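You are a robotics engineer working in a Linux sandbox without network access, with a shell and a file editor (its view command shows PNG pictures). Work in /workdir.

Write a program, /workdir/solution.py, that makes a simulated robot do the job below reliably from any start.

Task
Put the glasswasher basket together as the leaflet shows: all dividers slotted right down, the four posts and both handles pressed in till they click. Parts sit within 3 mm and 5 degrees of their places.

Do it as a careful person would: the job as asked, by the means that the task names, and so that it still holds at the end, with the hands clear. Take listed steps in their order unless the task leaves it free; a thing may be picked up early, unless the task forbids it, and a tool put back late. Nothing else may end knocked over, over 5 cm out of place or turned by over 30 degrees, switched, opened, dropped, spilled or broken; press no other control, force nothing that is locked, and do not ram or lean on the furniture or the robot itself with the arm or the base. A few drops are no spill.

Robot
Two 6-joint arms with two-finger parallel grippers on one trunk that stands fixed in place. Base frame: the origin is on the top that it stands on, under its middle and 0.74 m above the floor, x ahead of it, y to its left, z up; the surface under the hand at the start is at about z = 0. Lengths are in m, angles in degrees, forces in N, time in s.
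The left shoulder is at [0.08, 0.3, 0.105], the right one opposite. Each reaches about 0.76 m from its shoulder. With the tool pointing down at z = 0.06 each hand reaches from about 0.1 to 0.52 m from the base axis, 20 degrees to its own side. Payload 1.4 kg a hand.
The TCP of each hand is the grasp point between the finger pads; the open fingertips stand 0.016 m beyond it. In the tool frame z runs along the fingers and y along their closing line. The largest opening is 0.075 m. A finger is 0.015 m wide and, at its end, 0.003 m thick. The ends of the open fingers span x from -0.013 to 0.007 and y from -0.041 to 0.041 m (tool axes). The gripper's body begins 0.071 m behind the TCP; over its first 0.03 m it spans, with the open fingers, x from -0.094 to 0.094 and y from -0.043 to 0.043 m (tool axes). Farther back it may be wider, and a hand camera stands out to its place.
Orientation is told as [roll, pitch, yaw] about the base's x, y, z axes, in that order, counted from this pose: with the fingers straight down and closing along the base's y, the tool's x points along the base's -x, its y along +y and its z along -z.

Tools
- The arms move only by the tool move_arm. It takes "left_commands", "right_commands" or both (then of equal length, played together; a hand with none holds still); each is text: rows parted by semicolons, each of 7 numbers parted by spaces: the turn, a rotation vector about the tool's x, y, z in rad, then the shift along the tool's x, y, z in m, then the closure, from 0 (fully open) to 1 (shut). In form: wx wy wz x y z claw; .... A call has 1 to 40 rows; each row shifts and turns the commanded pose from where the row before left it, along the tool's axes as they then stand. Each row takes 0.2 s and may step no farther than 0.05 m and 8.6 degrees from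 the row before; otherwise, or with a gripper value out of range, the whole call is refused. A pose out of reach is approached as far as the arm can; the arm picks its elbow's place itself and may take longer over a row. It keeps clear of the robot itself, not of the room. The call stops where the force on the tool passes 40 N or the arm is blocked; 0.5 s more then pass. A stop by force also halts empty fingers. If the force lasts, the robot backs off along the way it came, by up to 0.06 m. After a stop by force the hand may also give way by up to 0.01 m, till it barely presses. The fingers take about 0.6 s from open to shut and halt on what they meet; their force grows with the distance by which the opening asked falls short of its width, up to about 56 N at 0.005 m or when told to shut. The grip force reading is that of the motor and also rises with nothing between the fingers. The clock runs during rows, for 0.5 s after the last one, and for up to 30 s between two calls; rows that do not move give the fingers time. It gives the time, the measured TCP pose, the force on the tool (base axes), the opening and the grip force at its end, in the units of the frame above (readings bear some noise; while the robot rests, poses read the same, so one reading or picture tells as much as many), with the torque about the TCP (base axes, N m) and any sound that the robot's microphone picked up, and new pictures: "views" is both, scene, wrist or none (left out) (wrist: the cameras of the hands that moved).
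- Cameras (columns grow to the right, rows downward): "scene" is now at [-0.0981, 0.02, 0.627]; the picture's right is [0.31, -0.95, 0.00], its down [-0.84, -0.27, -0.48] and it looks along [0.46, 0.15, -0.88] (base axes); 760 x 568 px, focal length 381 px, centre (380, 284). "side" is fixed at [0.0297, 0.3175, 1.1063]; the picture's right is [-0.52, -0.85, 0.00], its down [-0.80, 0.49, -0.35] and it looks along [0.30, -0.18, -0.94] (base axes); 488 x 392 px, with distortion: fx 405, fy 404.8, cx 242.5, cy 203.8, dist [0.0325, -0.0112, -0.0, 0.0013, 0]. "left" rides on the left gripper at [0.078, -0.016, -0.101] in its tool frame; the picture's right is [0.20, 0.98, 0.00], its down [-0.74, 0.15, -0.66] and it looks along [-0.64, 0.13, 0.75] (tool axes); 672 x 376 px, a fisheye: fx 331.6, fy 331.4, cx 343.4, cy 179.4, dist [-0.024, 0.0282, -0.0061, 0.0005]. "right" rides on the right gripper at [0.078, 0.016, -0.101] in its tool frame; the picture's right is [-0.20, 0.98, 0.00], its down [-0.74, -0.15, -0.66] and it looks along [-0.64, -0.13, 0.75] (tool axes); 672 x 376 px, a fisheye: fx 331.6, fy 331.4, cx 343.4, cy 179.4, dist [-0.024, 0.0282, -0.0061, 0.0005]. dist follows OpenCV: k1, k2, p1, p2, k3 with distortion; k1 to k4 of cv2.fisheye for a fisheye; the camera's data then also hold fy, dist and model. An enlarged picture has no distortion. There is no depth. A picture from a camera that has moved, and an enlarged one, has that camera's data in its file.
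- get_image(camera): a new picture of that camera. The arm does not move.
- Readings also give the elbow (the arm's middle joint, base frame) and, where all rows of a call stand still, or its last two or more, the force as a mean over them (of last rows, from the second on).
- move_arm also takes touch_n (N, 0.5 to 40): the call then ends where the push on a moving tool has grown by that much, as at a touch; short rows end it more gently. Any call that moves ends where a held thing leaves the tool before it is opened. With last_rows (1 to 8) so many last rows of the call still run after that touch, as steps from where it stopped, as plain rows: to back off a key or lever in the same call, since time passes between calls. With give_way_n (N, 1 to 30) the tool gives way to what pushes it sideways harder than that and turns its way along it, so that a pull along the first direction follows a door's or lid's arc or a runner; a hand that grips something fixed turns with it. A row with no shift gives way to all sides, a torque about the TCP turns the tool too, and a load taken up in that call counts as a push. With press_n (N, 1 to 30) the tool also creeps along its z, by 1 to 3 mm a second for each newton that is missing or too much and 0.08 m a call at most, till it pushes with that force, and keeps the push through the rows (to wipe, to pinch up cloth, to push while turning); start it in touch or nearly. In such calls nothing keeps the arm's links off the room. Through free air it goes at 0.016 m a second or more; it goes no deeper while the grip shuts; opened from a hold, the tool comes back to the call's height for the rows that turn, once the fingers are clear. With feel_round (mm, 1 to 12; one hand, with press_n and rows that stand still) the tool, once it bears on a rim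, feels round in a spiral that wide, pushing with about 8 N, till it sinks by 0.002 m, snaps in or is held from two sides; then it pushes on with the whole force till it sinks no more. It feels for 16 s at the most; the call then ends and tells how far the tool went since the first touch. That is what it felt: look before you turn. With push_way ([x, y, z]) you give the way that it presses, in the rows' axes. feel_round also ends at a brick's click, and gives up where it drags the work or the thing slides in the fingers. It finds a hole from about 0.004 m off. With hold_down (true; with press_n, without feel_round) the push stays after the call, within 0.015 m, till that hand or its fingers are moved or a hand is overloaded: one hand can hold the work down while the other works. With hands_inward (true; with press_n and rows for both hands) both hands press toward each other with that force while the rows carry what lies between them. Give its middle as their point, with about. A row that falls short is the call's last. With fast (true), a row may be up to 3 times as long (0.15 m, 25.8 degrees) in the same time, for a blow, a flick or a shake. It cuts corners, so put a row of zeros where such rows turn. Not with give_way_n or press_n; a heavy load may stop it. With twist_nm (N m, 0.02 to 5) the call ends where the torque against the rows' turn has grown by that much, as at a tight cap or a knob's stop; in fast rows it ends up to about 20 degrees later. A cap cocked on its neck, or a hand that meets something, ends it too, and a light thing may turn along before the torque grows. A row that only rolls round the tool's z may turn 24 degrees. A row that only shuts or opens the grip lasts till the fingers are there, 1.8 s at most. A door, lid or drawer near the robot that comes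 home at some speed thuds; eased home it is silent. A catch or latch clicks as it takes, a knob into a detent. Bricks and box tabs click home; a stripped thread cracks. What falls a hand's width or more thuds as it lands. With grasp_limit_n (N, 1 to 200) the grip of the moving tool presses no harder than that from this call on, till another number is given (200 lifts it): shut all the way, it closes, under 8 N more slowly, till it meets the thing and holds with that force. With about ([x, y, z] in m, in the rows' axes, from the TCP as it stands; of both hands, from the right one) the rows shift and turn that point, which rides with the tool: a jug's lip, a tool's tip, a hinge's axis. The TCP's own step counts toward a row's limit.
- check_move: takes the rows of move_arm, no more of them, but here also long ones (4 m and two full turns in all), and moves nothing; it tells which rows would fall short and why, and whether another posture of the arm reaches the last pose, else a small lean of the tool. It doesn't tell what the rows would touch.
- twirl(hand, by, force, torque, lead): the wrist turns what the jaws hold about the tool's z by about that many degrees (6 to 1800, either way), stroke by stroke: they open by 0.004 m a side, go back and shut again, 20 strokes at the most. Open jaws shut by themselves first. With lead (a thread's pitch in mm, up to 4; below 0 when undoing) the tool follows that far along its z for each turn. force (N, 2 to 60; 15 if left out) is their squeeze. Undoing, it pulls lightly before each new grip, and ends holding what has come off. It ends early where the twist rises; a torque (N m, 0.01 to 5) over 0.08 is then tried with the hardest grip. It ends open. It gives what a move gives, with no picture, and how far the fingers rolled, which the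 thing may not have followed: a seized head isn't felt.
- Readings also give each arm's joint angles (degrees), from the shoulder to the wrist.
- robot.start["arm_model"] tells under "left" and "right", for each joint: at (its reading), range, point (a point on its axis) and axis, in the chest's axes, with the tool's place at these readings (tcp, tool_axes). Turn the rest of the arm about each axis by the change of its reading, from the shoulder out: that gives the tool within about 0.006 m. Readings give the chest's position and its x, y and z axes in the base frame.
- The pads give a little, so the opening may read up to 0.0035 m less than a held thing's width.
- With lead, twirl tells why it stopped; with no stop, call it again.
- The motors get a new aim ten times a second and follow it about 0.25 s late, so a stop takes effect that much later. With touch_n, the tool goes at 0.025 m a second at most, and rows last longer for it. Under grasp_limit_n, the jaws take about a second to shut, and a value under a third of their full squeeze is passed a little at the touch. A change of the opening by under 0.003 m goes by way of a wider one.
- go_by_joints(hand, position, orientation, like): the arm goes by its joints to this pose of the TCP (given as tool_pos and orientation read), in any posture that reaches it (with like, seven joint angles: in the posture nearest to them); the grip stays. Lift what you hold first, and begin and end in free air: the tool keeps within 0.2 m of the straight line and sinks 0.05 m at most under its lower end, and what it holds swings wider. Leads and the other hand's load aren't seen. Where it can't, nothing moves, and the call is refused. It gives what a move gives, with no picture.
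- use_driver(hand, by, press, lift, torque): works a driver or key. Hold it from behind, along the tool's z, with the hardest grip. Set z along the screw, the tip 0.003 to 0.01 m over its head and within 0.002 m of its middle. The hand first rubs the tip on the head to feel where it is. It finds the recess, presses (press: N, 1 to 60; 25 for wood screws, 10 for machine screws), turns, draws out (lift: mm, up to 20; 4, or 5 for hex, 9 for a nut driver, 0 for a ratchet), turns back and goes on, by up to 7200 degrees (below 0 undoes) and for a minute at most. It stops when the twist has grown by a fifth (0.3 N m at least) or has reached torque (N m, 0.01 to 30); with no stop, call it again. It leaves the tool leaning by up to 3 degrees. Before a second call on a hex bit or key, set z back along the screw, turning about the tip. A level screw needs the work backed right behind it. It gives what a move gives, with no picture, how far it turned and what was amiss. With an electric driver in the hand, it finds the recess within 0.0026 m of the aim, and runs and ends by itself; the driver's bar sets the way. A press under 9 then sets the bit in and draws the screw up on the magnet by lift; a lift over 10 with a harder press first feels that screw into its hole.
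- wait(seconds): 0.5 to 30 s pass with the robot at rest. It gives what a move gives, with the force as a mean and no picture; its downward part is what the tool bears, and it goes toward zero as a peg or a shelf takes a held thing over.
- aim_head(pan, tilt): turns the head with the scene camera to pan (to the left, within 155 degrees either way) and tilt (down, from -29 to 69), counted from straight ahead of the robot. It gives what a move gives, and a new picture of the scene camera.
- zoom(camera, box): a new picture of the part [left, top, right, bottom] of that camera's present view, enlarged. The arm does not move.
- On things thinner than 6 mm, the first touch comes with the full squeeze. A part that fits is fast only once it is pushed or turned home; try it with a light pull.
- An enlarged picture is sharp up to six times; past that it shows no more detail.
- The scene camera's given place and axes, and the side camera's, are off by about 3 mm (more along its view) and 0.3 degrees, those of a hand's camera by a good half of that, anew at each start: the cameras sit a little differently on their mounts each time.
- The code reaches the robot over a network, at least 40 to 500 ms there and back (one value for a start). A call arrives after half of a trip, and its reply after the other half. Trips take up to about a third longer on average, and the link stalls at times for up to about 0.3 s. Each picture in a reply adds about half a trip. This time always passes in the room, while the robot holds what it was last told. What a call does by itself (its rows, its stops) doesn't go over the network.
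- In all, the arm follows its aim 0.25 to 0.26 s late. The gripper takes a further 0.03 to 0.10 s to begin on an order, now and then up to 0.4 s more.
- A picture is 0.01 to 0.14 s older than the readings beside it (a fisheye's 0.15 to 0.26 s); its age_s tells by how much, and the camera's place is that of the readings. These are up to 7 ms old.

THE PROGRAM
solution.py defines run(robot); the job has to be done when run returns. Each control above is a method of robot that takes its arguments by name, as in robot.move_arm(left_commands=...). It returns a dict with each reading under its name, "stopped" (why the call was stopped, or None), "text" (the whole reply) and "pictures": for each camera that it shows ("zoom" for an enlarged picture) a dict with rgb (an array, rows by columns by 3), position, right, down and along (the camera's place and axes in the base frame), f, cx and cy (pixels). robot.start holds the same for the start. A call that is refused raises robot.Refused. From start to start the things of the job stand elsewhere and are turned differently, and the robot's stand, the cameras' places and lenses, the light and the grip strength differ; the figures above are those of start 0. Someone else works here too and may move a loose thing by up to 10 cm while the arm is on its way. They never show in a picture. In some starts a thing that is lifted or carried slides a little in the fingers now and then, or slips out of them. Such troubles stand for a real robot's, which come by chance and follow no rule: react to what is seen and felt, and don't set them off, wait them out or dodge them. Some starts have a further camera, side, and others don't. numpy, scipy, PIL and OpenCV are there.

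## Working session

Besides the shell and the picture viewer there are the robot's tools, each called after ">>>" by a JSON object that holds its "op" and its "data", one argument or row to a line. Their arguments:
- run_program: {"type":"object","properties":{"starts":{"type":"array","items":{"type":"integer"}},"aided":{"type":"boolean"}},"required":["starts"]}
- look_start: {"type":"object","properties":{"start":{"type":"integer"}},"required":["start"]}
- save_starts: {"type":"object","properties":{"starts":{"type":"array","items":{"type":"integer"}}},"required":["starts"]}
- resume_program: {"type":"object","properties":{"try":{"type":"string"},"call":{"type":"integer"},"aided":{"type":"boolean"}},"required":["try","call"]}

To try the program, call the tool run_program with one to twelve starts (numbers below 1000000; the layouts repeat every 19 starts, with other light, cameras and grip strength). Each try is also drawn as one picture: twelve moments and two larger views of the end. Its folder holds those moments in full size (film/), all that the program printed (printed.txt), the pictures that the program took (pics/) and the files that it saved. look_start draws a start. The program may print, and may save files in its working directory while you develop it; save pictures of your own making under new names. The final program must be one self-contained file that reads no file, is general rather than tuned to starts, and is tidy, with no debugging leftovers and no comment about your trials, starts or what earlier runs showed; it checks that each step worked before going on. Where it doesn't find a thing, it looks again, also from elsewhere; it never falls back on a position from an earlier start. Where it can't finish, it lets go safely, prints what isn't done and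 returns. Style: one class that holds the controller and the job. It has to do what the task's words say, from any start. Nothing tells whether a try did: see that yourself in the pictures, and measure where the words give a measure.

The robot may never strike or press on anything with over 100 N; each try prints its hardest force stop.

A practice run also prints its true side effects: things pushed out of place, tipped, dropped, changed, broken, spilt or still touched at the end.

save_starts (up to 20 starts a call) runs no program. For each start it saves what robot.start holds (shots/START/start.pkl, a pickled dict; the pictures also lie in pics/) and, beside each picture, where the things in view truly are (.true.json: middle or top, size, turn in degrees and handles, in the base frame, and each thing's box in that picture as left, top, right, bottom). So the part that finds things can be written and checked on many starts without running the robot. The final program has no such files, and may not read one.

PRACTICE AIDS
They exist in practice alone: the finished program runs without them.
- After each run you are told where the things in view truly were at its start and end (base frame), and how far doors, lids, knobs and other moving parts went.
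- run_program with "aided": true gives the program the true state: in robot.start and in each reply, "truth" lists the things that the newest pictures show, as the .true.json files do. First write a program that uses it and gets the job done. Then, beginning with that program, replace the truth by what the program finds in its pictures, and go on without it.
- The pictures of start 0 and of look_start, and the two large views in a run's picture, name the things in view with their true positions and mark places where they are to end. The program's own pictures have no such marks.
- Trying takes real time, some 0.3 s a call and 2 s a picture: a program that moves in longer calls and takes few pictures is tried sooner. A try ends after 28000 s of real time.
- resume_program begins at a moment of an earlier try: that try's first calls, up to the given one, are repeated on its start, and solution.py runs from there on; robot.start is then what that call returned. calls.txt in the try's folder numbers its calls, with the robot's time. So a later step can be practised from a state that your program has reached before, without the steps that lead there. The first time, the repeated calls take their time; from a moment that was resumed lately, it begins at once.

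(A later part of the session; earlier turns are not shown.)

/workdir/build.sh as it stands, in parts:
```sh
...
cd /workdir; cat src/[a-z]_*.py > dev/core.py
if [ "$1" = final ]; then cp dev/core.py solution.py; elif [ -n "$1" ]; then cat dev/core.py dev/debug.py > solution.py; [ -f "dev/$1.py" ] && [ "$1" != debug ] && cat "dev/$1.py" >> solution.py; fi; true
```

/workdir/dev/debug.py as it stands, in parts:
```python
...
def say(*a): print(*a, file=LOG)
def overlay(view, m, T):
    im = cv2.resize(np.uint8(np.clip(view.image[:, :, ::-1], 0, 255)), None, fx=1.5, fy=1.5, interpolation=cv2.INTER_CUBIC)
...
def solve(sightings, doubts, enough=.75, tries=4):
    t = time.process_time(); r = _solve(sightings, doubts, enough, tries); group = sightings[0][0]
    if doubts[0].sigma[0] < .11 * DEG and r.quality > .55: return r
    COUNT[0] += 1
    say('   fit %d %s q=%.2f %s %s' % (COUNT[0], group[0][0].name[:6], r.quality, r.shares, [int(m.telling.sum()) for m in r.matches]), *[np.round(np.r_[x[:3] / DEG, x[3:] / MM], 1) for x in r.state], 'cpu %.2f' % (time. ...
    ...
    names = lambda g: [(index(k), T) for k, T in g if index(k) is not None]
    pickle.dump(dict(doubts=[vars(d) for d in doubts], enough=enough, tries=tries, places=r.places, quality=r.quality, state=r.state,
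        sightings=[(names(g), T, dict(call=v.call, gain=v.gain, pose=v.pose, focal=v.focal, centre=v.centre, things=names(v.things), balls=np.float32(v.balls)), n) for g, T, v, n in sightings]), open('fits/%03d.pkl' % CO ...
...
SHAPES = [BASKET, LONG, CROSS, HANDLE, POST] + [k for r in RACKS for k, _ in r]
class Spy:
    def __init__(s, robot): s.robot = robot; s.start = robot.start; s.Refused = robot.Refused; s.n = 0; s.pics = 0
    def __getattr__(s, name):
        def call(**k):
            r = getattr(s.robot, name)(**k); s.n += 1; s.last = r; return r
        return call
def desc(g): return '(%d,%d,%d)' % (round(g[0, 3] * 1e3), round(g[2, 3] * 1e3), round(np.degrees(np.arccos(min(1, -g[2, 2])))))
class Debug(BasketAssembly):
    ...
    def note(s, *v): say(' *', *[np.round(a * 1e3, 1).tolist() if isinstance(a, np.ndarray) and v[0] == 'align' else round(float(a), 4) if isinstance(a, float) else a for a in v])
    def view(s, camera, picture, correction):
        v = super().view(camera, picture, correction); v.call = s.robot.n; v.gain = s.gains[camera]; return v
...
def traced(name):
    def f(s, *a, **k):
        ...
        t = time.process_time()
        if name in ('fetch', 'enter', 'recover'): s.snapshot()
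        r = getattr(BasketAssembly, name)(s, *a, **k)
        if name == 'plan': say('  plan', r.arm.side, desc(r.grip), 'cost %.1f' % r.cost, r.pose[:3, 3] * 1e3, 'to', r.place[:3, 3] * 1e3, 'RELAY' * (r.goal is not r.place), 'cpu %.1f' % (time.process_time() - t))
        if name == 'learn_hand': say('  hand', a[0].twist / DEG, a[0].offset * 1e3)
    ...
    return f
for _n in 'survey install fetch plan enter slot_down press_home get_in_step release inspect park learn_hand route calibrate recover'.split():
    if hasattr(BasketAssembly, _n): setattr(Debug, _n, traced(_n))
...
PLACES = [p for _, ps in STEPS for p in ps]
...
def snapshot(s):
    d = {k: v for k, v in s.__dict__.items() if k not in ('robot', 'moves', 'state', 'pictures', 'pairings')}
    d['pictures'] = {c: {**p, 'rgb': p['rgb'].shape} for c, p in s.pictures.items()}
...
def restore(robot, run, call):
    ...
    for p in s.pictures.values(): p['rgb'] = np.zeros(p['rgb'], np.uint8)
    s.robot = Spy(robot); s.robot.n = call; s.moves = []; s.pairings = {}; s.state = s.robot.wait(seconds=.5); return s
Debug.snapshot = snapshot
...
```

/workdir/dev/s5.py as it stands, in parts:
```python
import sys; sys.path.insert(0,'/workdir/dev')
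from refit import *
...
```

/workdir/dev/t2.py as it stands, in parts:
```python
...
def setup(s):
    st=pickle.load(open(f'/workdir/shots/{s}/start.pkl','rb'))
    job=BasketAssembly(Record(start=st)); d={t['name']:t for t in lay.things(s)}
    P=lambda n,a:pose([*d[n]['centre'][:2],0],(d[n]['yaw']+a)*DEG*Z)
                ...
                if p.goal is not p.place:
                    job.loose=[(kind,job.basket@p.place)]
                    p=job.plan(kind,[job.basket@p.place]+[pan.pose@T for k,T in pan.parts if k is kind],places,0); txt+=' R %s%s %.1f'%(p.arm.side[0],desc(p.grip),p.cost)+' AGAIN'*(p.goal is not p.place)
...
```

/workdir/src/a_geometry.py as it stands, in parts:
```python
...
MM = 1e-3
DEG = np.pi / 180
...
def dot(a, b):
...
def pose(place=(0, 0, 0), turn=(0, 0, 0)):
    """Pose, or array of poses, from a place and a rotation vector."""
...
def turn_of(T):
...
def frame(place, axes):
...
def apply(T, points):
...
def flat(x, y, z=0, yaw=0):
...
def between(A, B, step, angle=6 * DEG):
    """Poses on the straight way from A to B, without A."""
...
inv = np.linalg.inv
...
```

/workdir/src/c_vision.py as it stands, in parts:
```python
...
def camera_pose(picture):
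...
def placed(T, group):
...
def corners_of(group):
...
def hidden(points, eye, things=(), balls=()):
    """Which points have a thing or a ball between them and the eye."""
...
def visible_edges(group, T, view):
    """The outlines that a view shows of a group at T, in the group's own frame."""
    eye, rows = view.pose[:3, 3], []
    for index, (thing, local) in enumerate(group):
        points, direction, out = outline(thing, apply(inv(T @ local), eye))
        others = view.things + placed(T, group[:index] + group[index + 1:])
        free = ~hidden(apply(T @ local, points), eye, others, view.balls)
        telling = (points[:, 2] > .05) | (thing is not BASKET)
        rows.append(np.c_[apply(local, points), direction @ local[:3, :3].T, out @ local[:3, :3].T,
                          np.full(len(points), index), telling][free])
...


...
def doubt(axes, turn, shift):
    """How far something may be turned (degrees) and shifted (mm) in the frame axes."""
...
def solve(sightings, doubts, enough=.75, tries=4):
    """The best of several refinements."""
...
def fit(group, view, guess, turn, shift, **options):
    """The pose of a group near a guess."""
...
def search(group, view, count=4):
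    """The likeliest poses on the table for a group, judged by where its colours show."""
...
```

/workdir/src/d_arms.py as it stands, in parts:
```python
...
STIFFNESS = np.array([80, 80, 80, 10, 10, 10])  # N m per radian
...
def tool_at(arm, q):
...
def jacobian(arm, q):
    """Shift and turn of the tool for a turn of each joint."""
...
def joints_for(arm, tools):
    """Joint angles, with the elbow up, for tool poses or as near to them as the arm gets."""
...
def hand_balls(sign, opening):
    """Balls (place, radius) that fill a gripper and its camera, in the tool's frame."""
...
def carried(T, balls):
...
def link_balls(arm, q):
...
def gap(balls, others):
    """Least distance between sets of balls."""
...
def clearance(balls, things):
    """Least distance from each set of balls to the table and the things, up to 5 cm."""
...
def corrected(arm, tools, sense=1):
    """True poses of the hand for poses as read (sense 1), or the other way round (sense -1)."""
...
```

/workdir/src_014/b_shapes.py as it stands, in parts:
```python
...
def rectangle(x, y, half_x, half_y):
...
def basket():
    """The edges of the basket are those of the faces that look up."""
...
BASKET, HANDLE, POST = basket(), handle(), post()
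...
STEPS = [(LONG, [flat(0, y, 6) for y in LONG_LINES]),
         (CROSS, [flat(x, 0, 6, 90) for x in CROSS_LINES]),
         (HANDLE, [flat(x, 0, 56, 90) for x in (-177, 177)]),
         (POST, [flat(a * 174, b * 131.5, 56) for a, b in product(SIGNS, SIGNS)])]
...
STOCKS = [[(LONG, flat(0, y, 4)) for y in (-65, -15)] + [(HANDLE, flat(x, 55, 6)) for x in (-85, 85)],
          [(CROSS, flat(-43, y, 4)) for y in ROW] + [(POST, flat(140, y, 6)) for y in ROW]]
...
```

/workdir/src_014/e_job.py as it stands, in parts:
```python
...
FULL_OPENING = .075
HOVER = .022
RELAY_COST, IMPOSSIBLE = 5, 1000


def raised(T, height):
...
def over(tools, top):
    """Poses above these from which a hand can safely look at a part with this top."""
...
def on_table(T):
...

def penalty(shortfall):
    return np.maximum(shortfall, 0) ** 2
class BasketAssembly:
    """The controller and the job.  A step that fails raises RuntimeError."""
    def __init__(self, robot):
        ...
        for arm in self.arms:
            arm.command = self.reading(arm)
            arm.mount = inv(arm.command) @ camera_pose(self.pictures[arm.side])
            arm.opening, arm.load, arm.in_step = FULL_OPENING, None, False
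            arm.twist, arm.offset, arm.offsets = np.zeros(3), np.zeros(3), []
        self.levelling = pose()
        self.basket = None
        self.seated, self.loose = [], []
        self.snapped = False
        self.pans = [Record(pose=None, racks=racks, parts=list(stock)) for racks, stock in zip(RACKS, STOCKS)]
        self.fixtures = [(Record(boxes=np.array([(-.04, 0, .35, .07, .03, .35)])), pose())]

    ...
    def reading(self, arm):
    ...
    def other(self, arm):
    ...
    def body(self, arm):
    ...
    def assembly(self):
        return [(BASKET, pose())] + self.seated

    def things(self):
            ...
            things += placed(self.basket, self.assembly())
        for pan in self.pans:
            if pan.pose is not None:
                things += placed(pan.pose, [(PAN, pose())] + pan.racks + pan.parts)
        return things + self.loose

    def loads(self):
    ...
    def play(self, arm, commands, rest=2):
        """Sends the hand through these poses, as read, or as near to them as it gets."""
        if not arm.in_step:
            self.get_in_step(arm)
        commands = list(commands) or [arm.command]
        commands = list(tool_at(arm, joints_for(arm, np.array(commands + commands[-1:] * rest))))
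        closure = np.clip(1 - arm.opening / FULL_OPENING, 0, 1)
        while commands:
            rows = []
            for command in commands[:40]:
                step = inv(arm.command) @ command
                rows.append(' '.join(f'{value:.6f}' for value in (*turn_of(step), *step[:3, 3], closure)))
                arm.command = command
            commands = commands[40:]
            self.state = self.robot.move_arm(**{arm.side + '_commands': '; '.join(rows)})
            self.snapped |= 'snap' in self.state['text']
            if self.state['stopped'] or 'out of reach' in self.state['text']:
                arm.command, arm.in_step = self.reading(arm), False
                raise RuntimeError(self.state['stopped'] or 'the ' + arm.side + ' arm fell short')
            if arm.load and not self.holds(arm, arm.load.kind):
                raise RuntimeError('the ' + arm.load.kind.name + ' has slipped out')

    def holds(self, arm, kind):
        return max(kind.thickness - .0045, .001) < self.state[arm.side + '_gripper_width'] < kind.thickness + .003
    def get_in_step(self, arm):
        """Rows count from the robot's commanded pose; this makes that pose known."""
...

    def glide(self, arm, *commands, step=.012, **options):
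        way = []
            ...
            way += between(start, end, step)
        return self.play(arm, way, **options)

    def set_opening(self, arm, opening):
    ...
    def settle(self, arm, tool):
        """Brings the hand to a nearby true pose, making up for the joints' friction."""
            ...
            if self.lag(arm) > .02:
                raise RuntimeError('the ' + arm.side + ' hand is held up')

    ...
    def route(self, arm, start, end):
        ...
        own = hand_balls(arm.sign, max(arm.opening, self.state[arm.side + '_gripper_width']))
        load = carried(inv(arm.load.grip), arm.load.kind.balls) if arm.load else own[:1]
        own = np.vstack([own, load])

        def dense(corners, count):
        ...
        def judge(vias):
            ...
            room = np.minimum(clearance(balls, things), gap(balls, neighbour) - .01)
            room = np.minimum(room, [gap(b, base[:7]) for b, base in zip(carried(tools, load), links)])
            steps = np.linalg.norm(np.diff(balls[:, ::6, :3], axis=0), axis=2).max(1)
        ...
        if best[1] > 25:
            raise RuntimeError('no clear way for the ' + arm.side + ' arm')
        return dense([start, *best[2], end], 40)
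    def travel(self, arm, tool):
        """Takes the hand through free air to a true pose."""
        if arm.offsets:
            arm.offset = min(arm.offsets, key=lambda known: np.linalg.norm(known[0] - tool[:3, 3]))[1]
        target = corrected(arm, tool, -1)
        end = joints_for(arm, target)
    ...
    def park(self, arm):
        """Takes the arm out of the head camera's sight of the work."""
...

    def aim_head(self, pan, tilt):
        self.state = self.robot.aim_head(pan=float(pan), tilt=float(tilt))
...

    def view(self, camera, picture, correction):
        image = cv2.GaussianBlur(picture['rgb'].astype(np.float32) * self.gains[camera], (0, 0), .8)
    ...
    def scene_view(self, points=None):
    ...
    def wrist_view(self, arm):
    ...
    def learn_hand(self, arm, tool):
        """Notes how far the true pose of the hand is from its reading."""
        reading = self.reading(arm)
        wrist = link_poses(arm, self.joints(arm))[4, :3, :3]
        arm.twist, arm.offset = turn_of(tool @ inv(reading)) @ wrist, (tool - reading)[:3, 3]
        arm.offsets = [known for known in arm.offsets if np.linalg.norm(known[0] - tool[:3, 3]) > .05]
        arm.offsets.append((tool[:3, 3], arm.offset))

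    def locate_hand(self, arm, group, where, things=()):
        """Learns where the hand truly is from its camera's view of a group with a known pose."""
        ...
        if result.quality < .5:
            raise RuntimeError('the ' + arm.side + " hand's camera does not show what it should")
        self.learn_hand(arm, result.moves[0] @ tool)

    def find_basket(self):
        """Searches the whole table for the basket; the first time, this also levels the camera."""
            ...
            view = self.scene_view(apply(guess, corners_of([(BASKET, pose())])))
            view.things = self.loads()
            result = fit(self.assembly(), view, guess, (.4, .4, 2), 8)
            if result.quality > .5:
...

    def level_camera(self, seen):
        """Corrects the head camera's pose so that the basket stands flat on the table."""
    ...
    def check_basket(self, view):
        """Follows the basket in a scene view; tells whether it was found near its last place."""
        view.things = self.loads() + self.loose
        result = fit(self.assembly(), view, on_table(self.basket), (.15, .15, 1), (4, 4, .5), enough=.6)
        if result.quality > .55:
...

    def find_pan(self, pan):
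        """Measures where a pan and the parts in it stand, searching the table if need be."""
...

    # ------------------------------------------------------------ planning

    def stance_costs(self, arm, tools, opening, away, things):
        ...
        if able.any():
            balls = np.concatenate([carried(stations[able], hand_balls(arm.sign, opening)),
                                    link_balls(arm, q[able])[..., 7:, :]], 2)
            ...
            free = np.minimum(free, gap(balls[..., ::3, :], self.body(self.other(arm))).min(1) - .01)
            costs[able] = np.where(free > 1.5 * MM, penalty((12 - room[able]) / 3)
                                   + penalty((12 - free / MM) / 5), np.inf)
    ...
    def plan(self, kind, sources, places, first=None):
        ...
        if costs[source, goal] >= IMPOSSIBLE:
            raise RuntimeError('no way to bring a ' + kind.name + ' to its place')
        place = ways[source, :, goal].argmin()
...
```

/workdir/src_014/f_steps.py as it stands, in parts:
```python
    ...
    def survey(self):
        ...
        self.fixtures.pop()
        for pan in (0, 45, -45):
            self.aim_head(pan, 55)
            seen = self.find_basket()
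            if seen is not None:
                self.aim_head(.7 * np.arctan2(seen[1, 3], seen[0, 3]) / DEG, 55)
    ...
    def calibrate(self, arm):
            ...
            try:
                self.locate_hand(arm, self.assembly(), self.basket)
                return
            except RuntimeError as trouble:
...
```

```bash
cd /workdir; cat > /tmp/e2.py <<'E'
import sys; sys.path.insert(0,'dev'); from ed import sub
sub('src/c_vision.py',
"""        free = ~hidden(apply(T @ local, points), eye, others, view.balls)
        telling = (points[:, 2] > .05) | (thing is not BASKET)
""", """        places = apply(T @ local, points)
        free = ~hidden(places, eye, others, cores)
        telling = ((points[:, 2] > .05) | (thing is not BASKET)) & ~hidden(places, eye, balls=view.balls)
""",
"""    eye, rows = view.pose[:3, 3], []
""", """    eye, rows = view.pose[:3, 3], []
    cores = view.balls - np.maximum(view.balls - .01, 0) * (0, 0, 0, .4)
""",
'''"""The outlines that a view shows of a group at T, in the group's own frame."""''',
'''"""The outlines that a view may show of a group at T, in the group's own frame.  The telling
    ones, by which a fit is judged, are those that are surely in sight."""''')
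sub('src/e_job.py',
"RELAY_COST, IMPOSSIBLE = 5, 1000\n", "RELAY_COST, IMPOSSIBLE = 5, 1000\nATTEMPTS = 6\n",
"        self.snapped = False\n", "        self.snapped = False\n        self.failures = (RuntimeError, robot.Refused)\n",
"return [(BASKET, pose())] + self.seated\n", "return [(BASKET, pose())] + self.seated + self.loose\n",
"        return things + self.loose\n", "        return things\n",
("        if not arm.in_step:\n            self.get_in_step(arm)\n        commands", "    def holds("), '''        commands = list(commands) or [arm.command]
        commands = tool_at(arm, joints_for(arm, np.array(commands + commands[-1:] * rest)))
        closure = np.clip(1 - arm.opening / FULL_OPENING, 0, 1)
        for batch in np.split(commands, range(40, len(commands), 40)):
            steps = inv([arm.command, *batch[:-1]]) @ batch
            rows = np.c_[turn_of(steps), steps[:, :3, 3], np.full(len(steps), closure)]
            text = '; '.join(' '.join(f'{value:.6f}' for value in row) for row in rows)
            self.state = self.robot.move_arm(**{arm.side + '_commands': text})
            arm.command = batch[-1]
            self.snapped |= 'snap' in self.state['text']
            if self.state['stopped'] or 'out of reach' in self.state['text']:
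                arm.command, arm.in_step = self.reading(arm), False
                raise RuntimeError(self.state['stopped'] or f'the {arm.side} arm fell short')
            if arm.load and not self.holds(arm, arm.load.kind):
                raise RuntimeError(f'the {arm.load.kind.name} has slipped out')

''',
("        arm.command = self.reading(arm)\n        self.state = self.robot.go_by", "    def glide("), '''        reading = self.reading(arm)
        with suppress(self.robot.Refused):
            self.state = self.robot.go_by_joints(hand=arm.side, **{
                name: list(self.state[f'{arm.side}_{key}']) for name, key in here.items()})
            arm.command, arm.in_step = reading, True

''',
"        return self.play(arm, way, **options)", "        self.play(arm, way, **options)",
"""        load = carried(inv(arm.load.grip), arm.load.kind.balls) if arm.load else own[:1]
        own = np.vstack([own, load])
""", """        if arm.load:
            own = np.vstack([own, carried(inv(arm.load.grip), arm.load.kind.balls)])
""",
"[gap(b, base[:7]) for b, base in zip(carried(tools, load), links)])", "gap(carried(tools, own), links[:, :7]))",
'''to a true pose."""
        if arm.offsets:''', '''to a true pose."""
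        if not arm.in_step:
            self.get_in_step(arm)
        if arm.offsets:''',
("    def aim_head(self", "    def view("), '''    def aim_head(self, pan):
        before = camera_pose(self.pictures['scene'])
        self.state = self.robot.aim_head(pan=float(pan), tilt=55)
        self.pictures['scene'] = self.state['pictures']['scene']
        turn = camera_pose(self.pictures['scene']) @ inv(before)
        self.levelling, self.pan = turn @ self.levelling @ inv(turn), pan

    def look_round(self, find, name):
        """Calls find with the head turned this way and that till it gives something."""
        for pan in (self.pan, self.pan, 40, -40, 0):
            self.aim_head(pan)
            found = find()
            if found is not None:
                return found
        raise RuntimeError(f'the {name} is not in sight')

''',
"        self.levelling = pose()\n", "        self.levelling, self.pan = pose(), 0\n",
("    def find_basket(self)", "    def level_camera("), '''    def search_basket(self):
        """Searches all that the head camera sees for the basket."""
        for guess in search([(BASKET, pose())], self.scene_view()):
            if self.basket is not None and dot(guess[:3, 0], self.basket[:3, 0]) < 0:
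                guess = guess @ flat(0, 0, 0, 180)
            view = self.scene_view(apply(guess, corners_of([(BASKET, pose())])))
            view.things = self.loads()
            result = fit(self.assembly(), view, guess, (.4, .4, 2), 8)
            if result.quality > .5:
                return result.pose
        return None

    def find_basket(self):
        """Finds the basket, faces it and corrects the head camera's pose by it."""
        seen = self.look_round(self.search_basket, 'basket')
        self.pan = .7 * np.arctan2(seen[1, 3], seen[0, 3]) / DEG
        self.level_camera(self.look_round(self.search_basket, 'basket'))

''',
"view.things = self.loads() + self.loose\n", "view.things = self.loads()\n",
("    def find_pan(self", "    # ------------------------------------------------------------ planning"), '''    def measure_pan(self, pan, guess):
        """Measures where a pan near this pose and the parts in it stand."""
        group, others = pan.racks + pan.parts, placed(self.basket, self.assembly()) + self.loads()
        view = self.scene_view(apply(guess, corners_of(group)))
        view.things = others
        result = fit(group, view, guess, (.3, .3, 2), (6, 6, 1.5))
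        if result.quality < .55:
            return None
        pan.pose = on_table(result.pose)
        for index, (kind, local) in enumerate(pan.parts):
            view.things = others + placed(result.pose, pan.racks + pan.parts[:index] + pan.parts[index + 1:])
            own = fit([(kind, pose())], view, result.pose @ local, .1, (.2 if kind.pins else 4, .2, .2), enough=.6)
            if own.quality > .55:
                pan.parts[index] = kind, inv(result.pose) @ own.pose
        return pan

    def search_pan(self, pan):
        view = self.scene_view()
        view.things = placed(self.basket, self.assembly()) + self.loads()
        guesses = search(pan.racks + pan.parts, view)
        return next((pan for guess in guesses if self.measure_pan(pan, guess)), None)

    def find_pan(self, pan):
        if pan.pose is None or not self.measure_pan(pan, pan.pose):
            ahead = self.pan
            self.look_round(lambda: self.search_pan(pan), f'pan of the {pan.parts[0][0].name}s')
            self.aim_head(ahead)

    def sight_load(self, arm):
        """Measures the hand and the part in it against the basket; gives the part's pose.
        The pads keep the part in their plane, and it is taken to stay where it was gripped
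        unless the pictures clearly show otherwise."""
        load, tool = arm.load, self.tool(arm)
        guess, held = tool @ inv(load.first_grip), [(load.kind, pose())]
        nearby = self.basket @ pose(np.clip(apply(inv(self.basket), guess[:3, 3]), -.1, .1) * (1, 1, 0) + .07 * Z)
        scene = self.scene_view(np.vstack([corners_of(placed(guess, held)),
                                           apply(nearby, np.array(rectangle(0, 0, .1, .06)) @ [X, Y])]))
        self.check_basket(scene)
        wrist = self.wrist_view(arm)
        beyond = Record(**{**vars(wrist), 'things': placed(guess, held)})
        scene.things = wrist.things = placed(self.basket, self.assembly())
        sightings = [(held, guess, scene, (1, 1)), (held, guess, wrist, (0, 1)),
                     (self.assembly(), self.basket, beyond, (-1, 0))]
        result = solve(sightings, [doubt(tool, 1, 4), doubt(tool, (.06, .2, .06), (.5, 1, .5))])
        if result.quality < .7:
            slid = solve(sightings, [doubt(tool, 1, 4), doubt(tool, (.06, 8, .06), (8, 1, 8))])
            if slid.quality > max(result.quality + .08, .55):
                result, load.first_grip = slid, inv(slid.pose) @ slid.moves[0] @ tool
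        if result.quality < .5:
            raise RuntimeError(f'the {load.kind.name} and the basket are not seen as they should be')
        self.learn_hand(arm, result.moves[0] @ tool)
        load.grip = inv(result.pose) @ result.moves[0] @ tool
        return result.pose

''',
("            balls = np.concatenate([carried(stations[able]", "            costs[able] ="), '''            hand, links = carried(stations[able], hand_balls(arm.sign, opening)), link_balls(arm, q[able])
            balls = np.concatenate([hand, links[..., 7:, :]], 2)
            free = np.min([clearance(balls, things), gap(hand, links[..., :7, :]) - .004,
                           gap(balls[..., ::3, :], self.body(self.other(arm))) - .01], (0, 2))
''')
E
python3 /tmp/e2.py; python3 - <<'E'
import sys; sys.path.insert(0,'/workdir/dev'); from ed import sub
sub('src/f_steps.py',
("        for pan in (0, 45, -45):", "        for pan in self.pans:"), "        self.find_basket()\n",
("            try:\n                self.locate_hand(arm, self.assembly()", None), '''            with suppress(RuntimeError):
                return self.locate_hand(arm, self.assembly(), self.basket)
        raise RuntimeError(f'the {arm.side} hand cannot be located')

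    def fetch(self, kind, places):
        """Takes a part that stands loose in the basket, or else one from its pan; gives the arm."""
        pan = next(pan for pan, stock in zip(self.pans, STOCKS) if any(each is kind for each, _ in stock))
        if self.loose:
            stock, where, group, things = self.loose, self.basket, self.assembly(), []
        else:
            self.find_pan(pan)
            stock, where, group = pan.parts, pan.pose, pan.parts + pan.racks
            things = placed(self.basket, self.assembly())
        sources = [T for each, T in placed(self.basket, self.loose) + placed(pan.pose, pan.parts) if each is kind]
        plan = self.plan(kind, sources, places, 0 if self.loose else None)
        arm, tool = plan.arm, plan.pose @ plan.grip
        top = corners_of([(kind, plan.pose)])[:, 2].max()
        arm.opening = max(kind.thickness + .016, .028)
        self.travel(arm, over(tool, top))
        for station in (over(tool, top - .018), tool):
            self.locate_hand(arm, group, where, things)
            self.settle(arm, station)
        self.set_opening(arm, 0)
        if not self.holds(arm, kind):
            raise RuntimeError(f'the fingers missed the {kind.name}')
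        grip = inv(plan.pose) @ self.tool(arm)
        grip = pose(grip[:3, 3] * (1, 0, 1), np.cross(grip[:3, 1], Y)) @ pose(turn=turn_of(grip))
        stock.pop([i for i, (each, _) in enumerate(stock) if each is kind][plan.source])
        arm.load = Record(kind=kind, grip=grip, first_grip=grip, plan=plan, pan=pan)
        self.snapped = False
        self.lift(arm, max(.03, .084 - plan.pose[2, 3]) if stock is self.loose else .03)
        return arm

    def lift(self, arm, height):
        """Raises the held part, starting with a light pull; one that is fast is let go again."""
        start, low = arm.command, self.reading(arm)[2, 3]
        if not self.snapped:
            self.glide(arm, raised(start, .03), step=.008)
            if self.reading(arm)[2, 3] - low > .012 or self.state[arm.side + '_force'][2] > -8:
                if height > .03:
                    self.glide(arm, raised(start, height), step=.008)
                return
            self.glide(arm, start)
        kind = arm.load.kind
        self.snapped = kind.pins
        self.leave(arm, final=True)
        raise RuntimeError(f'the {kind.name} is fast')

    def come_down(self, arm, command, sway):
        """Reaches a pose from above with every joint turning the same way each time."""
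        above = raised(command, .03)
        aside = tool_at(arm, joints_for(arm, above) + sway)
        self.glide(arm, raised(arm.command, above[2, 3] - arm.command[2, 3]), aside, aside, above, above,
                   *between(above, command, .006), step=.009, rest=3)

    def miss(self, arm, local, height=None, share=.8):
        """Looks where the held part is.  Gives how far its ends are from their places, its lean,
        and the command that takes away a share of the miss and, if wanted, brings it to a height."""
        seen = self.sight_load(arm)
        goal, ends = self.basket @ local, arm.load.kind.ends
        off = inv(goal) @ seen
        rise = 0 if height is None else height - off[2, 3]
        wanted = goal @ pose(off[:3, 3] * (1 - share, 1 - share, 1) + share * rise * Z, (1 - share) * turn_of(off))
        command = corrected(arm, wanted @ inv(seen) @ corrected(arm, arm.command), -1)
        return apply(off, ends) - ends, np.linalg.norm(off[:2, 2]), command

    def height(self, arm, local):
        return (self.tool(arm) @ inv(arm.load.grip) - self.basket @ local)[2, 3]

    def enter(self, arm, local):
        """Brings the held part close over its place, then tries it lightly till it goes in."""
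        kind = arm.load.kind
        q = joints_for(arm, arm.command)
        rise = q - joints_for(arm, raised(arm.command, -.018))
        sway = np.sign(rise) * np.maximum(np.array([1.2, 2, 2, 2, 2, 2.5]) * DEG - np.abs(rise), 0)
        self.sight_load(arm)
        command = corrected(arm, raised(self.basket @ local, kind.entry + .01) @ arm.load.grip, -1)
        for share in (1, .8, .6, .6, .6):
            self.come_down(arm, command, sway)
            ends, lean, command = self.miss(arm, local, kind.entry + .005, share)
            if np.abs(ends[:, :2]).max() < 2.2 * MM and np.ptp(ends[:, 2]) < 3 * MM and lean < 1.5 * DEG:
                break
        for depth in [.013] + [.001] * 9:
            self.come_down(arm, raised(command, -depth), sway)
            ends, _, command = self.miss(arm, local)
            if ends[:, 2].max() < kind.entry - .0035 and np.abs(ends[:, 1]).max() < .004:
                return
        raise RuntimeError(f'the {kind.name} does not go in')

    def slot_down(self, arm, local):
        """Lowers a divider in its channels; where its slots meet others, it may need a shove."""
        self.glide(arm, raised(arm.command, .04 - self.height(arm, local)), step=.005)
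        ends, _, command = self.miss(arm, local)
        if np.abs(ends[:, 1]).max() > .005:
            raise RuntimeError(f'the {arm.load.kind.name} has missed its channel')
        self.glide(arm, command, raised(command, .02 - self.height(arm, local)), step=.003)
        lengthwise = (self.basket @ local)[:3, 0]
        for shove in (.005, -.005, .009, -.009):
            if self.height(arm, local) > .027:
                self.glide(arm, pose(shove * lengthwise) @ arm.command, arm.command, step=.002)
        if self.height(arm, local) > .027:
            self.glide(arm, self.reading(arm))
        else:
            self.glide(arm, raised(arm.command, -.002 - self.height(arm, local)), step=.004)

    def press_home(self, arm, local):
        """Pushes a handle or a post straight down, harder and harder, till it snaps in."""
        self.glide(arm, raised(arm.command, -self.height(arm, local)), step=.003)
        resting, start, q = arm.command, self.reading(arm), joints_for(arm, arm.command)
        lever = (self.basket @ local - self.tool(arm))[:3, 3]
        give = jacobian(arm, q).T @ np.r_[-Z, np.cross(Z, lever)] / STIFFNESS
        for force in np.arange(2.5, 21, 2.5):
            if self.snapped or np.linalg.norm((self.reading(arm) - start)[:3, 3]) > .012:
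                break
            self.glide(arm, tool_at(arm, q + force * give), step=.004, rest=1)
        self.glide(arm, resting)

    def release(self, arm):
        opening, arm.load = arm.load.kind.thickness + .012, None
        self.set_opening(arm, opening)
        self.glide(arm, raised(arm.command, .04))
        self.park(arm)

    def inspect(self, kind, *guesses):
        """Measures a part that stands near one of these poses in the basket."""
        view = self.scene_view(corners_of([(BASKET, self.basket), (kind, raised(self.basket @ guesses[0], .04))]))
        self.check_basket(view)
        view.things = placed(self.basket, [each for each in self.assembly() if each[1] is not guesses[0]])
        result = max((fit([(kind, pose())], view, self.basket @ guess, (1, .5, .3), (1, .5, 1.5), enough=.6)
                      for guess in guesses), key=lambda result: result.quality)
        return inv(self.basket) @ result.pose if result.quality > .5 else None

    def leave(self, arm, final):
        """Lets the held part go in the basket and notes how it stands there; tells if it is done."""
        kind, last = arm.load.kind, inv(self.basket) @ self.tool(arm) @ inv(arm.load.grip)
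        place = min(dict(PLACES)[kind.name], key=lambda place: np.linalg.norm((place - last)[:2, 3]))
        self.loose.append((kind, last))
        self.release(arm)
        self.loose.clear()
        stands = self.inspect(kind, place, *[last] * bool(last[2, 3] > place[2, 3] + .01))
        done = self.snapped or final and not kind.pins and sits(kind, stands, place)
        if done:
            self.seated.append((kind, place))
        else:
            self.loose.append((kind, last if stands is None else stands))
        return done

    def install(self, arm, places):
        """Puts the held part in the place that was planned for it, if its grip allows."""
        kind, plan = arm.load.kind, arm.load.plan
        options = [(*self.fitting_costs(arm, kind, place, arm.load.grip[None]), place) for place in places]
        _, (goal,), place = min(options, key=lambda option: option[0][0] + 10 * (option[2] is not plan.place))
        final, local = place is plan.goal or len(places) == 1, inv(self.basket) @ goal
        self.travel(arm, raised(goal, kind.entry + HOVER) @ arm.load.grip)
        self.enter(arm, local)
        if not kind.pins:
            self.slot_down(arm, local)
        elif final:
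            self.press_home(arm, local)
        else:
            self.glide(arm, raised(arm.command, .004 - self.height(arm, local)), step=.003)
        if not self.leave(arm, final) and final:
            raise RuntimeError(f'the {kind.name} is not right down')

    def recover(self):
        """Gets the hands clear after a step has failed, and looks where the basket is."""
        for arm in self.arms:
            if arm.load and not self.holds(arm, arm.load.kind):
                raise RuntimeError(f'the {arm.load.kind.name} is lost')
            if not arm.load and arm.opening == 0:
                self.set_opening(arm, .035)
            if self.tool(arm)[2, 3] < .15:
                self.glide(arm, self.reading(arm))
                if arm.load:
                    self.lift(arm, .06)
                else:
                    self.glide(arm, raised(arm.command, .06))
            if not arm.load:
                self.park(arm)
        if not self.check_basket(self.scene_view(corners_of([(BASKET, self.basket)]))):
            for arm in self.arms:
                self.park(arm)
            self.find_basket()

    def put_back(self, arm):
        """Sets the held part down where it was taken from."""
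        tool = arm.load.plan.pose @ arm.load.grip
        with suppress(*self.failures):
            self.travel(arm, raised(tool, .035))
        for _ in range(60):
            if self.tool(arm)[2, 3] > tool[2, 3] and self.state[arm.side + '_force'][2] < 8:
                self.glide(arm, raised(arm.command, -.005))
        self.release(arm)

    def open_places(self, places):
        return [place for place in places if not any(place is taken for _, taken in self.seated)]

    def fit_next(self, kind, places):
        """Fits one more part, trying again after what goes wrong."""
        count, failures = len(self.seated), 0
        while len(self.seated) == count:
            try:
                if failures:
                    self.recover()
                if len(self.seated) == count:
                    self.install(next((arm for arm in self.arms if arm.load), None) or self.fetch(kind, places), places)
            except self.failures as failure:
                failures += 1
                if failures == ATTEMPTS:
                    raise
                print('Trying again:', failure)

    def run(self):
        try:
            self.survey()
            for kind, places in STEPS:
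                while self.open_places(places):
                    self.fit_next(kind, self.open_places(places))
        except self.failures as failure:
            print('Stopped:', failure)
            for arm in self.arms:
                with suppress(*self.failures):
                    (self.put_back if arm.load else self.park)(arm)
        for kind, places in STEPS:
            if self.open_places(places):
                print(f'Not done: {len(self.open_places(places))} of the {kind.name}s')


def run(robot):
    BasketAssembly(robot).run()
''')
sub('src/f_steps.py', "dict(PLACES)[kind.name]", "next(places for each, places in STEPS if each is kind)",
"        place = min(next(places for each, places in STEPS if each is kind), key=lambda place: np.linalg.norm((place - last)[:2, 3]))\n",
"        places = next(places for each, places in STEPS if each is kind)\n        place = min(places, key=lambda place: np.linalg.norm((place - last)[:2, 3]))\n")
sub('src/e_job.py', "def penalty(", '''def sits(kind, T, place):
    """Whether a part that was seen at T is in this place."""
    return T is not None and np.abs(apply(inv(place) @ T, kind.ends) - kind.ends).max() < .004


def penalty(''')
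E
grep -n "last" src/f_steps.py | head
```

```text
173:        kind, last = arm.load.kind, inv(self.basket) @ self.tool(arm) @ inv(arm.load.grip)
175:        place = min(places, key=lambda place: np.linalg.norm((place - last)[:2, 3]))
176:        self.loose.append((kind, last))
179:        stands = self.inspect(kind, place, *[last] * bool(last[2, 3] > place[2, 3] + .01))
184:            self.loose.append((kind, last if stands is None else stands))
```

```bash
cd /workdir; python3 - <<'E'
import sys; sys.path.insert(0,'/workdir/dev'); from ed import sub
sub('src/e_job.py', "self.levelling, self.pan = pose(), 0", "self.levelling, self.heading = pose(), 0",
"    def aim_head(self, pan):", "    def aim_head(self, heading):", "pan=float(pan), tilt=55", "pan=float(heading), tilt=55",
"self.levelling, self.pan = turn @ self.levelling @ inv(turn), pan", "self.levelling, self.heading = turn @ self.levelling @ inv(turn), heading",
"""        for pan in (self.pan, self.pan, 40, -40, 0):
            self.aim_head(pan)""", """        for heading in (self.heading, self.heading, 45, -45, 0):
            self.aim_head(heading)""",
"self.pan = .7 *", "self.heading = .7 *", "ahead = self.pan\n", "ahead = self.heading\n",
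"f'pan of the {pan.parts[0][0].name}s'", "'pan'",
"raise RuntimeError(f'the {name} is not in sight')", "raise RuntimeError(name + ' is not in sight')",
"self.search_basket, 'basket')", "self.search_basket, 'the basket')", "self.search_pan(pan), 'pan')", "self.search_pan(pan), 'a pan')",
"'the ' + arm.side + ' hand is held up'", "f'the {arm.side} hand is held up'",
"'no clear way for the ' + arm.side + ' arm'", "f'no clear way for the {arm.side} arm'",
"""'out of the ' + arm.side + " arm's reach\"""", """f'the {arm.side} arm does not reach there'""",
"""'the ' + arm.side + " hand's camera does not show what it should\"""", """f'the camera of the {arm.side} hand does not show what it should'""",
"'no way to bring a ' + kind.name + ' to its place'", "f'no way to bring a {kind.name} to its place'")
sub('src/f_steps.py',
("        kind, last = arm.load.kind, inv(self.basket)", "        self.loose.append((kind, last))"), '''        kind, last = arm.load.kind, self.load_in_basket(arm)
        places = next(places for each, places in STEPS if each is kind)
        last, place = min(product(last @ kind.turns, places),
                          key=lambda pair: np.abs((pair[0] - pair[1]) * (1, 1, 1, 10)).sum())
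''',
"        stands = self.inspect(kind, place, *[last] * bool(last[2, 3] > place[2, 3] + .01))\n",
"        stands = self.inspect(kind, [place, last] if last[2, 3] > place[2, 3] + .01 else [place])\n",
"def inspect(self, kind, *guesses):", "def inspect(self, kind, guesses):",
("    def height(self", "    def enter("), '''    def load_in_basket(self, arm):
        return inv(self.basket) @ self.tool(arm) @ inv(arm.load.grip)

    def height(self, arm, local):
        return (self.load_in_basket(arm) - local)[2, 3]

''',
"""        self.lift(arm, max(.03, .084 - plan.pose[2, 3]) if stock is self.loose else .03)
""", """        self.lift(arm)
""",
("    def lift(self", "    def come_down("), '''    def lift(self, arm):
        """Raises the held part clear, starting with a light pull; one that is fast is let go again."""
        kind, start, before = arm.load.kind, arm.command, self.load_in_basket(arm)[:3, 3]
        if (np.abs(before) > (.19, .15, .075)).any():
            return self.glide(arm, raised(start, .03), step=.008)
        if not self.snapped:
            self.glide(arm, raised(start, .03), step=.008)
            if self.load_in_basket(arm)[2, 3] > before[2] + .012 or self.state[arm.side + '_force'][2] > -8:
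                return self.glide(arm, raised(start, max(.03, .09 - before[2])), step=.008)
            self.glide(arm, start)
        self.snapped = kind.pins
        self.leave(arm, final=True)
        raise RuntimeError(f'the {kind.name} is fast')

''',
"        plan = self.plan(kind, sources, places, 0 if self.loose else None)\n",
"        if not sources:\n            raise RuntimeError(f'no {kind.name} is left')\n        plan = self.plan(kind, sources, places, 0 if self.loose else None)\n",
("    def recover(self):", "        if not self.check_basket("), '''    def seek(self, arm):
        """Looks for a part that has slipped out: in its place, and where it was taken from."""
        kind, plan, pan = arm.load.kind, arm.load.plan, arm.load.pan
        self.release(arm)
        stands = self.inspect(kind, [plan.place, inv(self.basket) @ plan.pose])
        if stands is not None and (np.abs(stands[:2, 3]) < (.19, .15)).all():
            self.loose.append((kind, stands))
        elif stands is not None:
            pan.parts.append((kind, inv(pan.pose) @ self.basket @ stands))
        else:
            print(f'A {kind.name} has slipped out and is lost')

    def recover(self):
        """Gets the hands clear after a step has failed, and looks where the basket is."""
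        for arm in self.arms:
            if arm.load and not self.holds(arm, arm.load.kind):
                self.seek(arm)
            if not arm.load and arm.opening == 0:
                self.set_opening(arm, .035)
            if arm.load:
                self.glide(arm, self.reading(arm))
                self.lift(arm)
            else:
                if self.tool(arm)[2, 3] < .15:
                    self.glide(arm, raised(self.reading(arm), .01), raised(self.reading(arm), .06))
                self.park(arm)
''',
"""        view = self.scene_view(corners_of([(BASKET, self.basket), (kind, raised(self.basket @ guesses[0], .04))]))
""", """        view = self.scene_view(corners_of(placed(self.basket, [(BASKET, pose())] + [(kind, T) for T in guesses])))
""",
"""                    self.fit_next(kind, self.open_places(places))
""", """                    self.fit_next(kind, self.open_places(places))
            self.seated = [(kind, place) for kind, place in self.seated
                           if sits(kind, self.inspect(kind, [place]), place)]
""")
sub('dev/debug.py',
"    pickle.dump(dict(doubts=", "    pickle.dump(dict(truth=Spy.truth, doubts=",
"    if doubts[0].sigma[0] < .11 * DEG and r.quality > .55: return r\n", "    if doubts[0].sigma[0] < .11 * DEG and r.quality > .55: return r\n",
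"class Spy:\n", "class Spy:\n    truth = None\n",
"s.n += 1; s.last = r; return r", """s.n += 1; s.last = r
            if name == 'zoom' and r.get('truth'): Spy.truth = {**(Spy.truth or {}), k['camera']: r['truth']}
            return r""",
"    def view(s, camera", """    def miss(s, arm, local, *a, **k):
        r = super().miss(arm, local, *a, **k); s.note('align', r[0], 'lean %.1f' % (r[1] / DEG)); return r
    def inspect(s, kind, guesses):
        r = super().inspect(kind, guesses); s.note('align', 'inspect', kind.name, len(guesses), None if r is None else apply(inv(guesses[0]) @ r, kind.ends) - kind.ends); return r
    def view(s, camera""",
"get_in_step release inspect park", "get_in_step release lift seek put_back find_basket search_pan park",
"        if name in ('fetch', 'enter', 'recover'): s.snapshot()\n", "        if name in ('fetch', 'enter', 'recover'): s.snapshot()\n        if name == 'recover': say(' * TROUBLE', PRINTED[-1:])\n",
"def overlay(", "PRINTED = []\n_print = print\ndef print(*a): PRINTED.append(' '.join(map(str, a))); say(' * PRINT', *a); _print(*a)\ndef overlay(",
"if k not in ('robot', 'moves', 'state', 'pictures', 'pairings')", "if k not in ('robot', 'moves', 'state', 'pictures', 'failures')",
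"s.pairings = {};", "s.failures = (RuntimeError, robot.Refused);",
"say(' * TROUBLE', PRINTED[-1:])", "pass")
sub('dev/t2.py', "Record(start=st)", "Record(start=st,Refused=KeyError)", "job.loose=[(kind,job.basket@p.place)]", "job.loose=[(kind,p.place)]")
E
./build.sh debug; python3 -m pyflakes dev/core.py 2>/dev/null; cd dev; (OMP_NUM_THREADS=1 python3 t2.py 0 1 2 3 4 5 6 7 8 9 > /tmp/p1.txt 2>&1 & OMP_NUM_THREADS=1 python3 t2.py 10 11 12 13 14 15 16 17 18 > /tmp/p2.txt 2>&1; wait); cat /tmp/p1.txt /tmp/p2.txt | awk '/layout/{l=$2} /FAIL| R |AGAIN|[0-9][0-9]\.[0-9]|rror/&&!/time/{print l, $0}' | cut -c1-200
```

```text
0    post r(0,76,40) 16.4 R l(0,61,30) 6.5 | l(0,76,40) 6.4 | r(0,61,20) 4.0 | r(0,76,40) 4.0
2    post r(0,61,60) 11.0 | r(0,76,30) 7.5 | r(0,46,20) 3.4 | r(0,76,20) 2.1
4    cross divider r(0,53,10) 15.0 R l(0,53,10) 4.6 | r(0,53,10) 5.4 | r(0,53,30) 4.3 | r(0,53,20) 3.7
4    post r(0,61,60) 10.4 | r(0,76,40) 6.3 | r(0,46,20) 3.4 | r(0,76,30) 2.2
5    post r(0,76,60) 10.6 | r(0,76,40) 6.3 | r(0,76,30) 2.2 | r(0,61,20) 2.1
6    handle l(16,63,20) 15.0 R r(-8,63,57) 5.8 | l(40,63,10) 4.1
7    handle l(32,63,20) 13.3 R r(-8,63,40) 3.4 | l(32,63,20) 4.8
8    cross divider r(0,53,20) 12.9 R l(0,53,10) 4.2 | r(0,53,20) 5.3 | r(0,53,30) 4.3 | r(0,53,20) 3.7
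8    post r(0,61,60) 10.3 | r(0,76,40) 6.3 | r(0,46,20) 3.4 | r(0,76,30) 2.2
10    cross divider r(0,53,20) 12.2 R l(0,53,10) 3.4 | r(-18,53,30) 5.3 | r(0,53,20) 5.3 | r(0,53,20) 3.8
10    post r(0,76,30) 13.5 R l(0,61,30) 2.2 | r(0,76,50) 6.2 | r(0,76,30) 5.5 | r(0,46,20) 3.4
15    handle l(0,63,30) 17.1 R r(-16,63,63) 7.9 | l(0,63,10) 4.2
16    long divider l(-15,53,40) 10.2 | l(15,53,40) 4.1
16    cross divider r(18,53,20) 21.9 | l(0,53,20) 2.5 | l(0,53,20) 2.5 | l(0,53,20) 2.5
16    handle l(-24,63,50) 4.8 | l(-56,63,63) 18.1
17    cross divider r(0,53,20) 12.9 R l(0,53,10) 4.2 | r(0,53,30) 5.0 | r(0,53,30) 4.9 | r(0,53,20) 3.7
18    post l(0,61,60) 10.3 | r(0,76,50) 7.5 | r(0,76,30) 5.2 | r(0,76,20) 2.1
```

```bash
cd /workdir
python3 -c "import ast;ast.parse(open('solution.py').read())"
```

```text
(no output)
```

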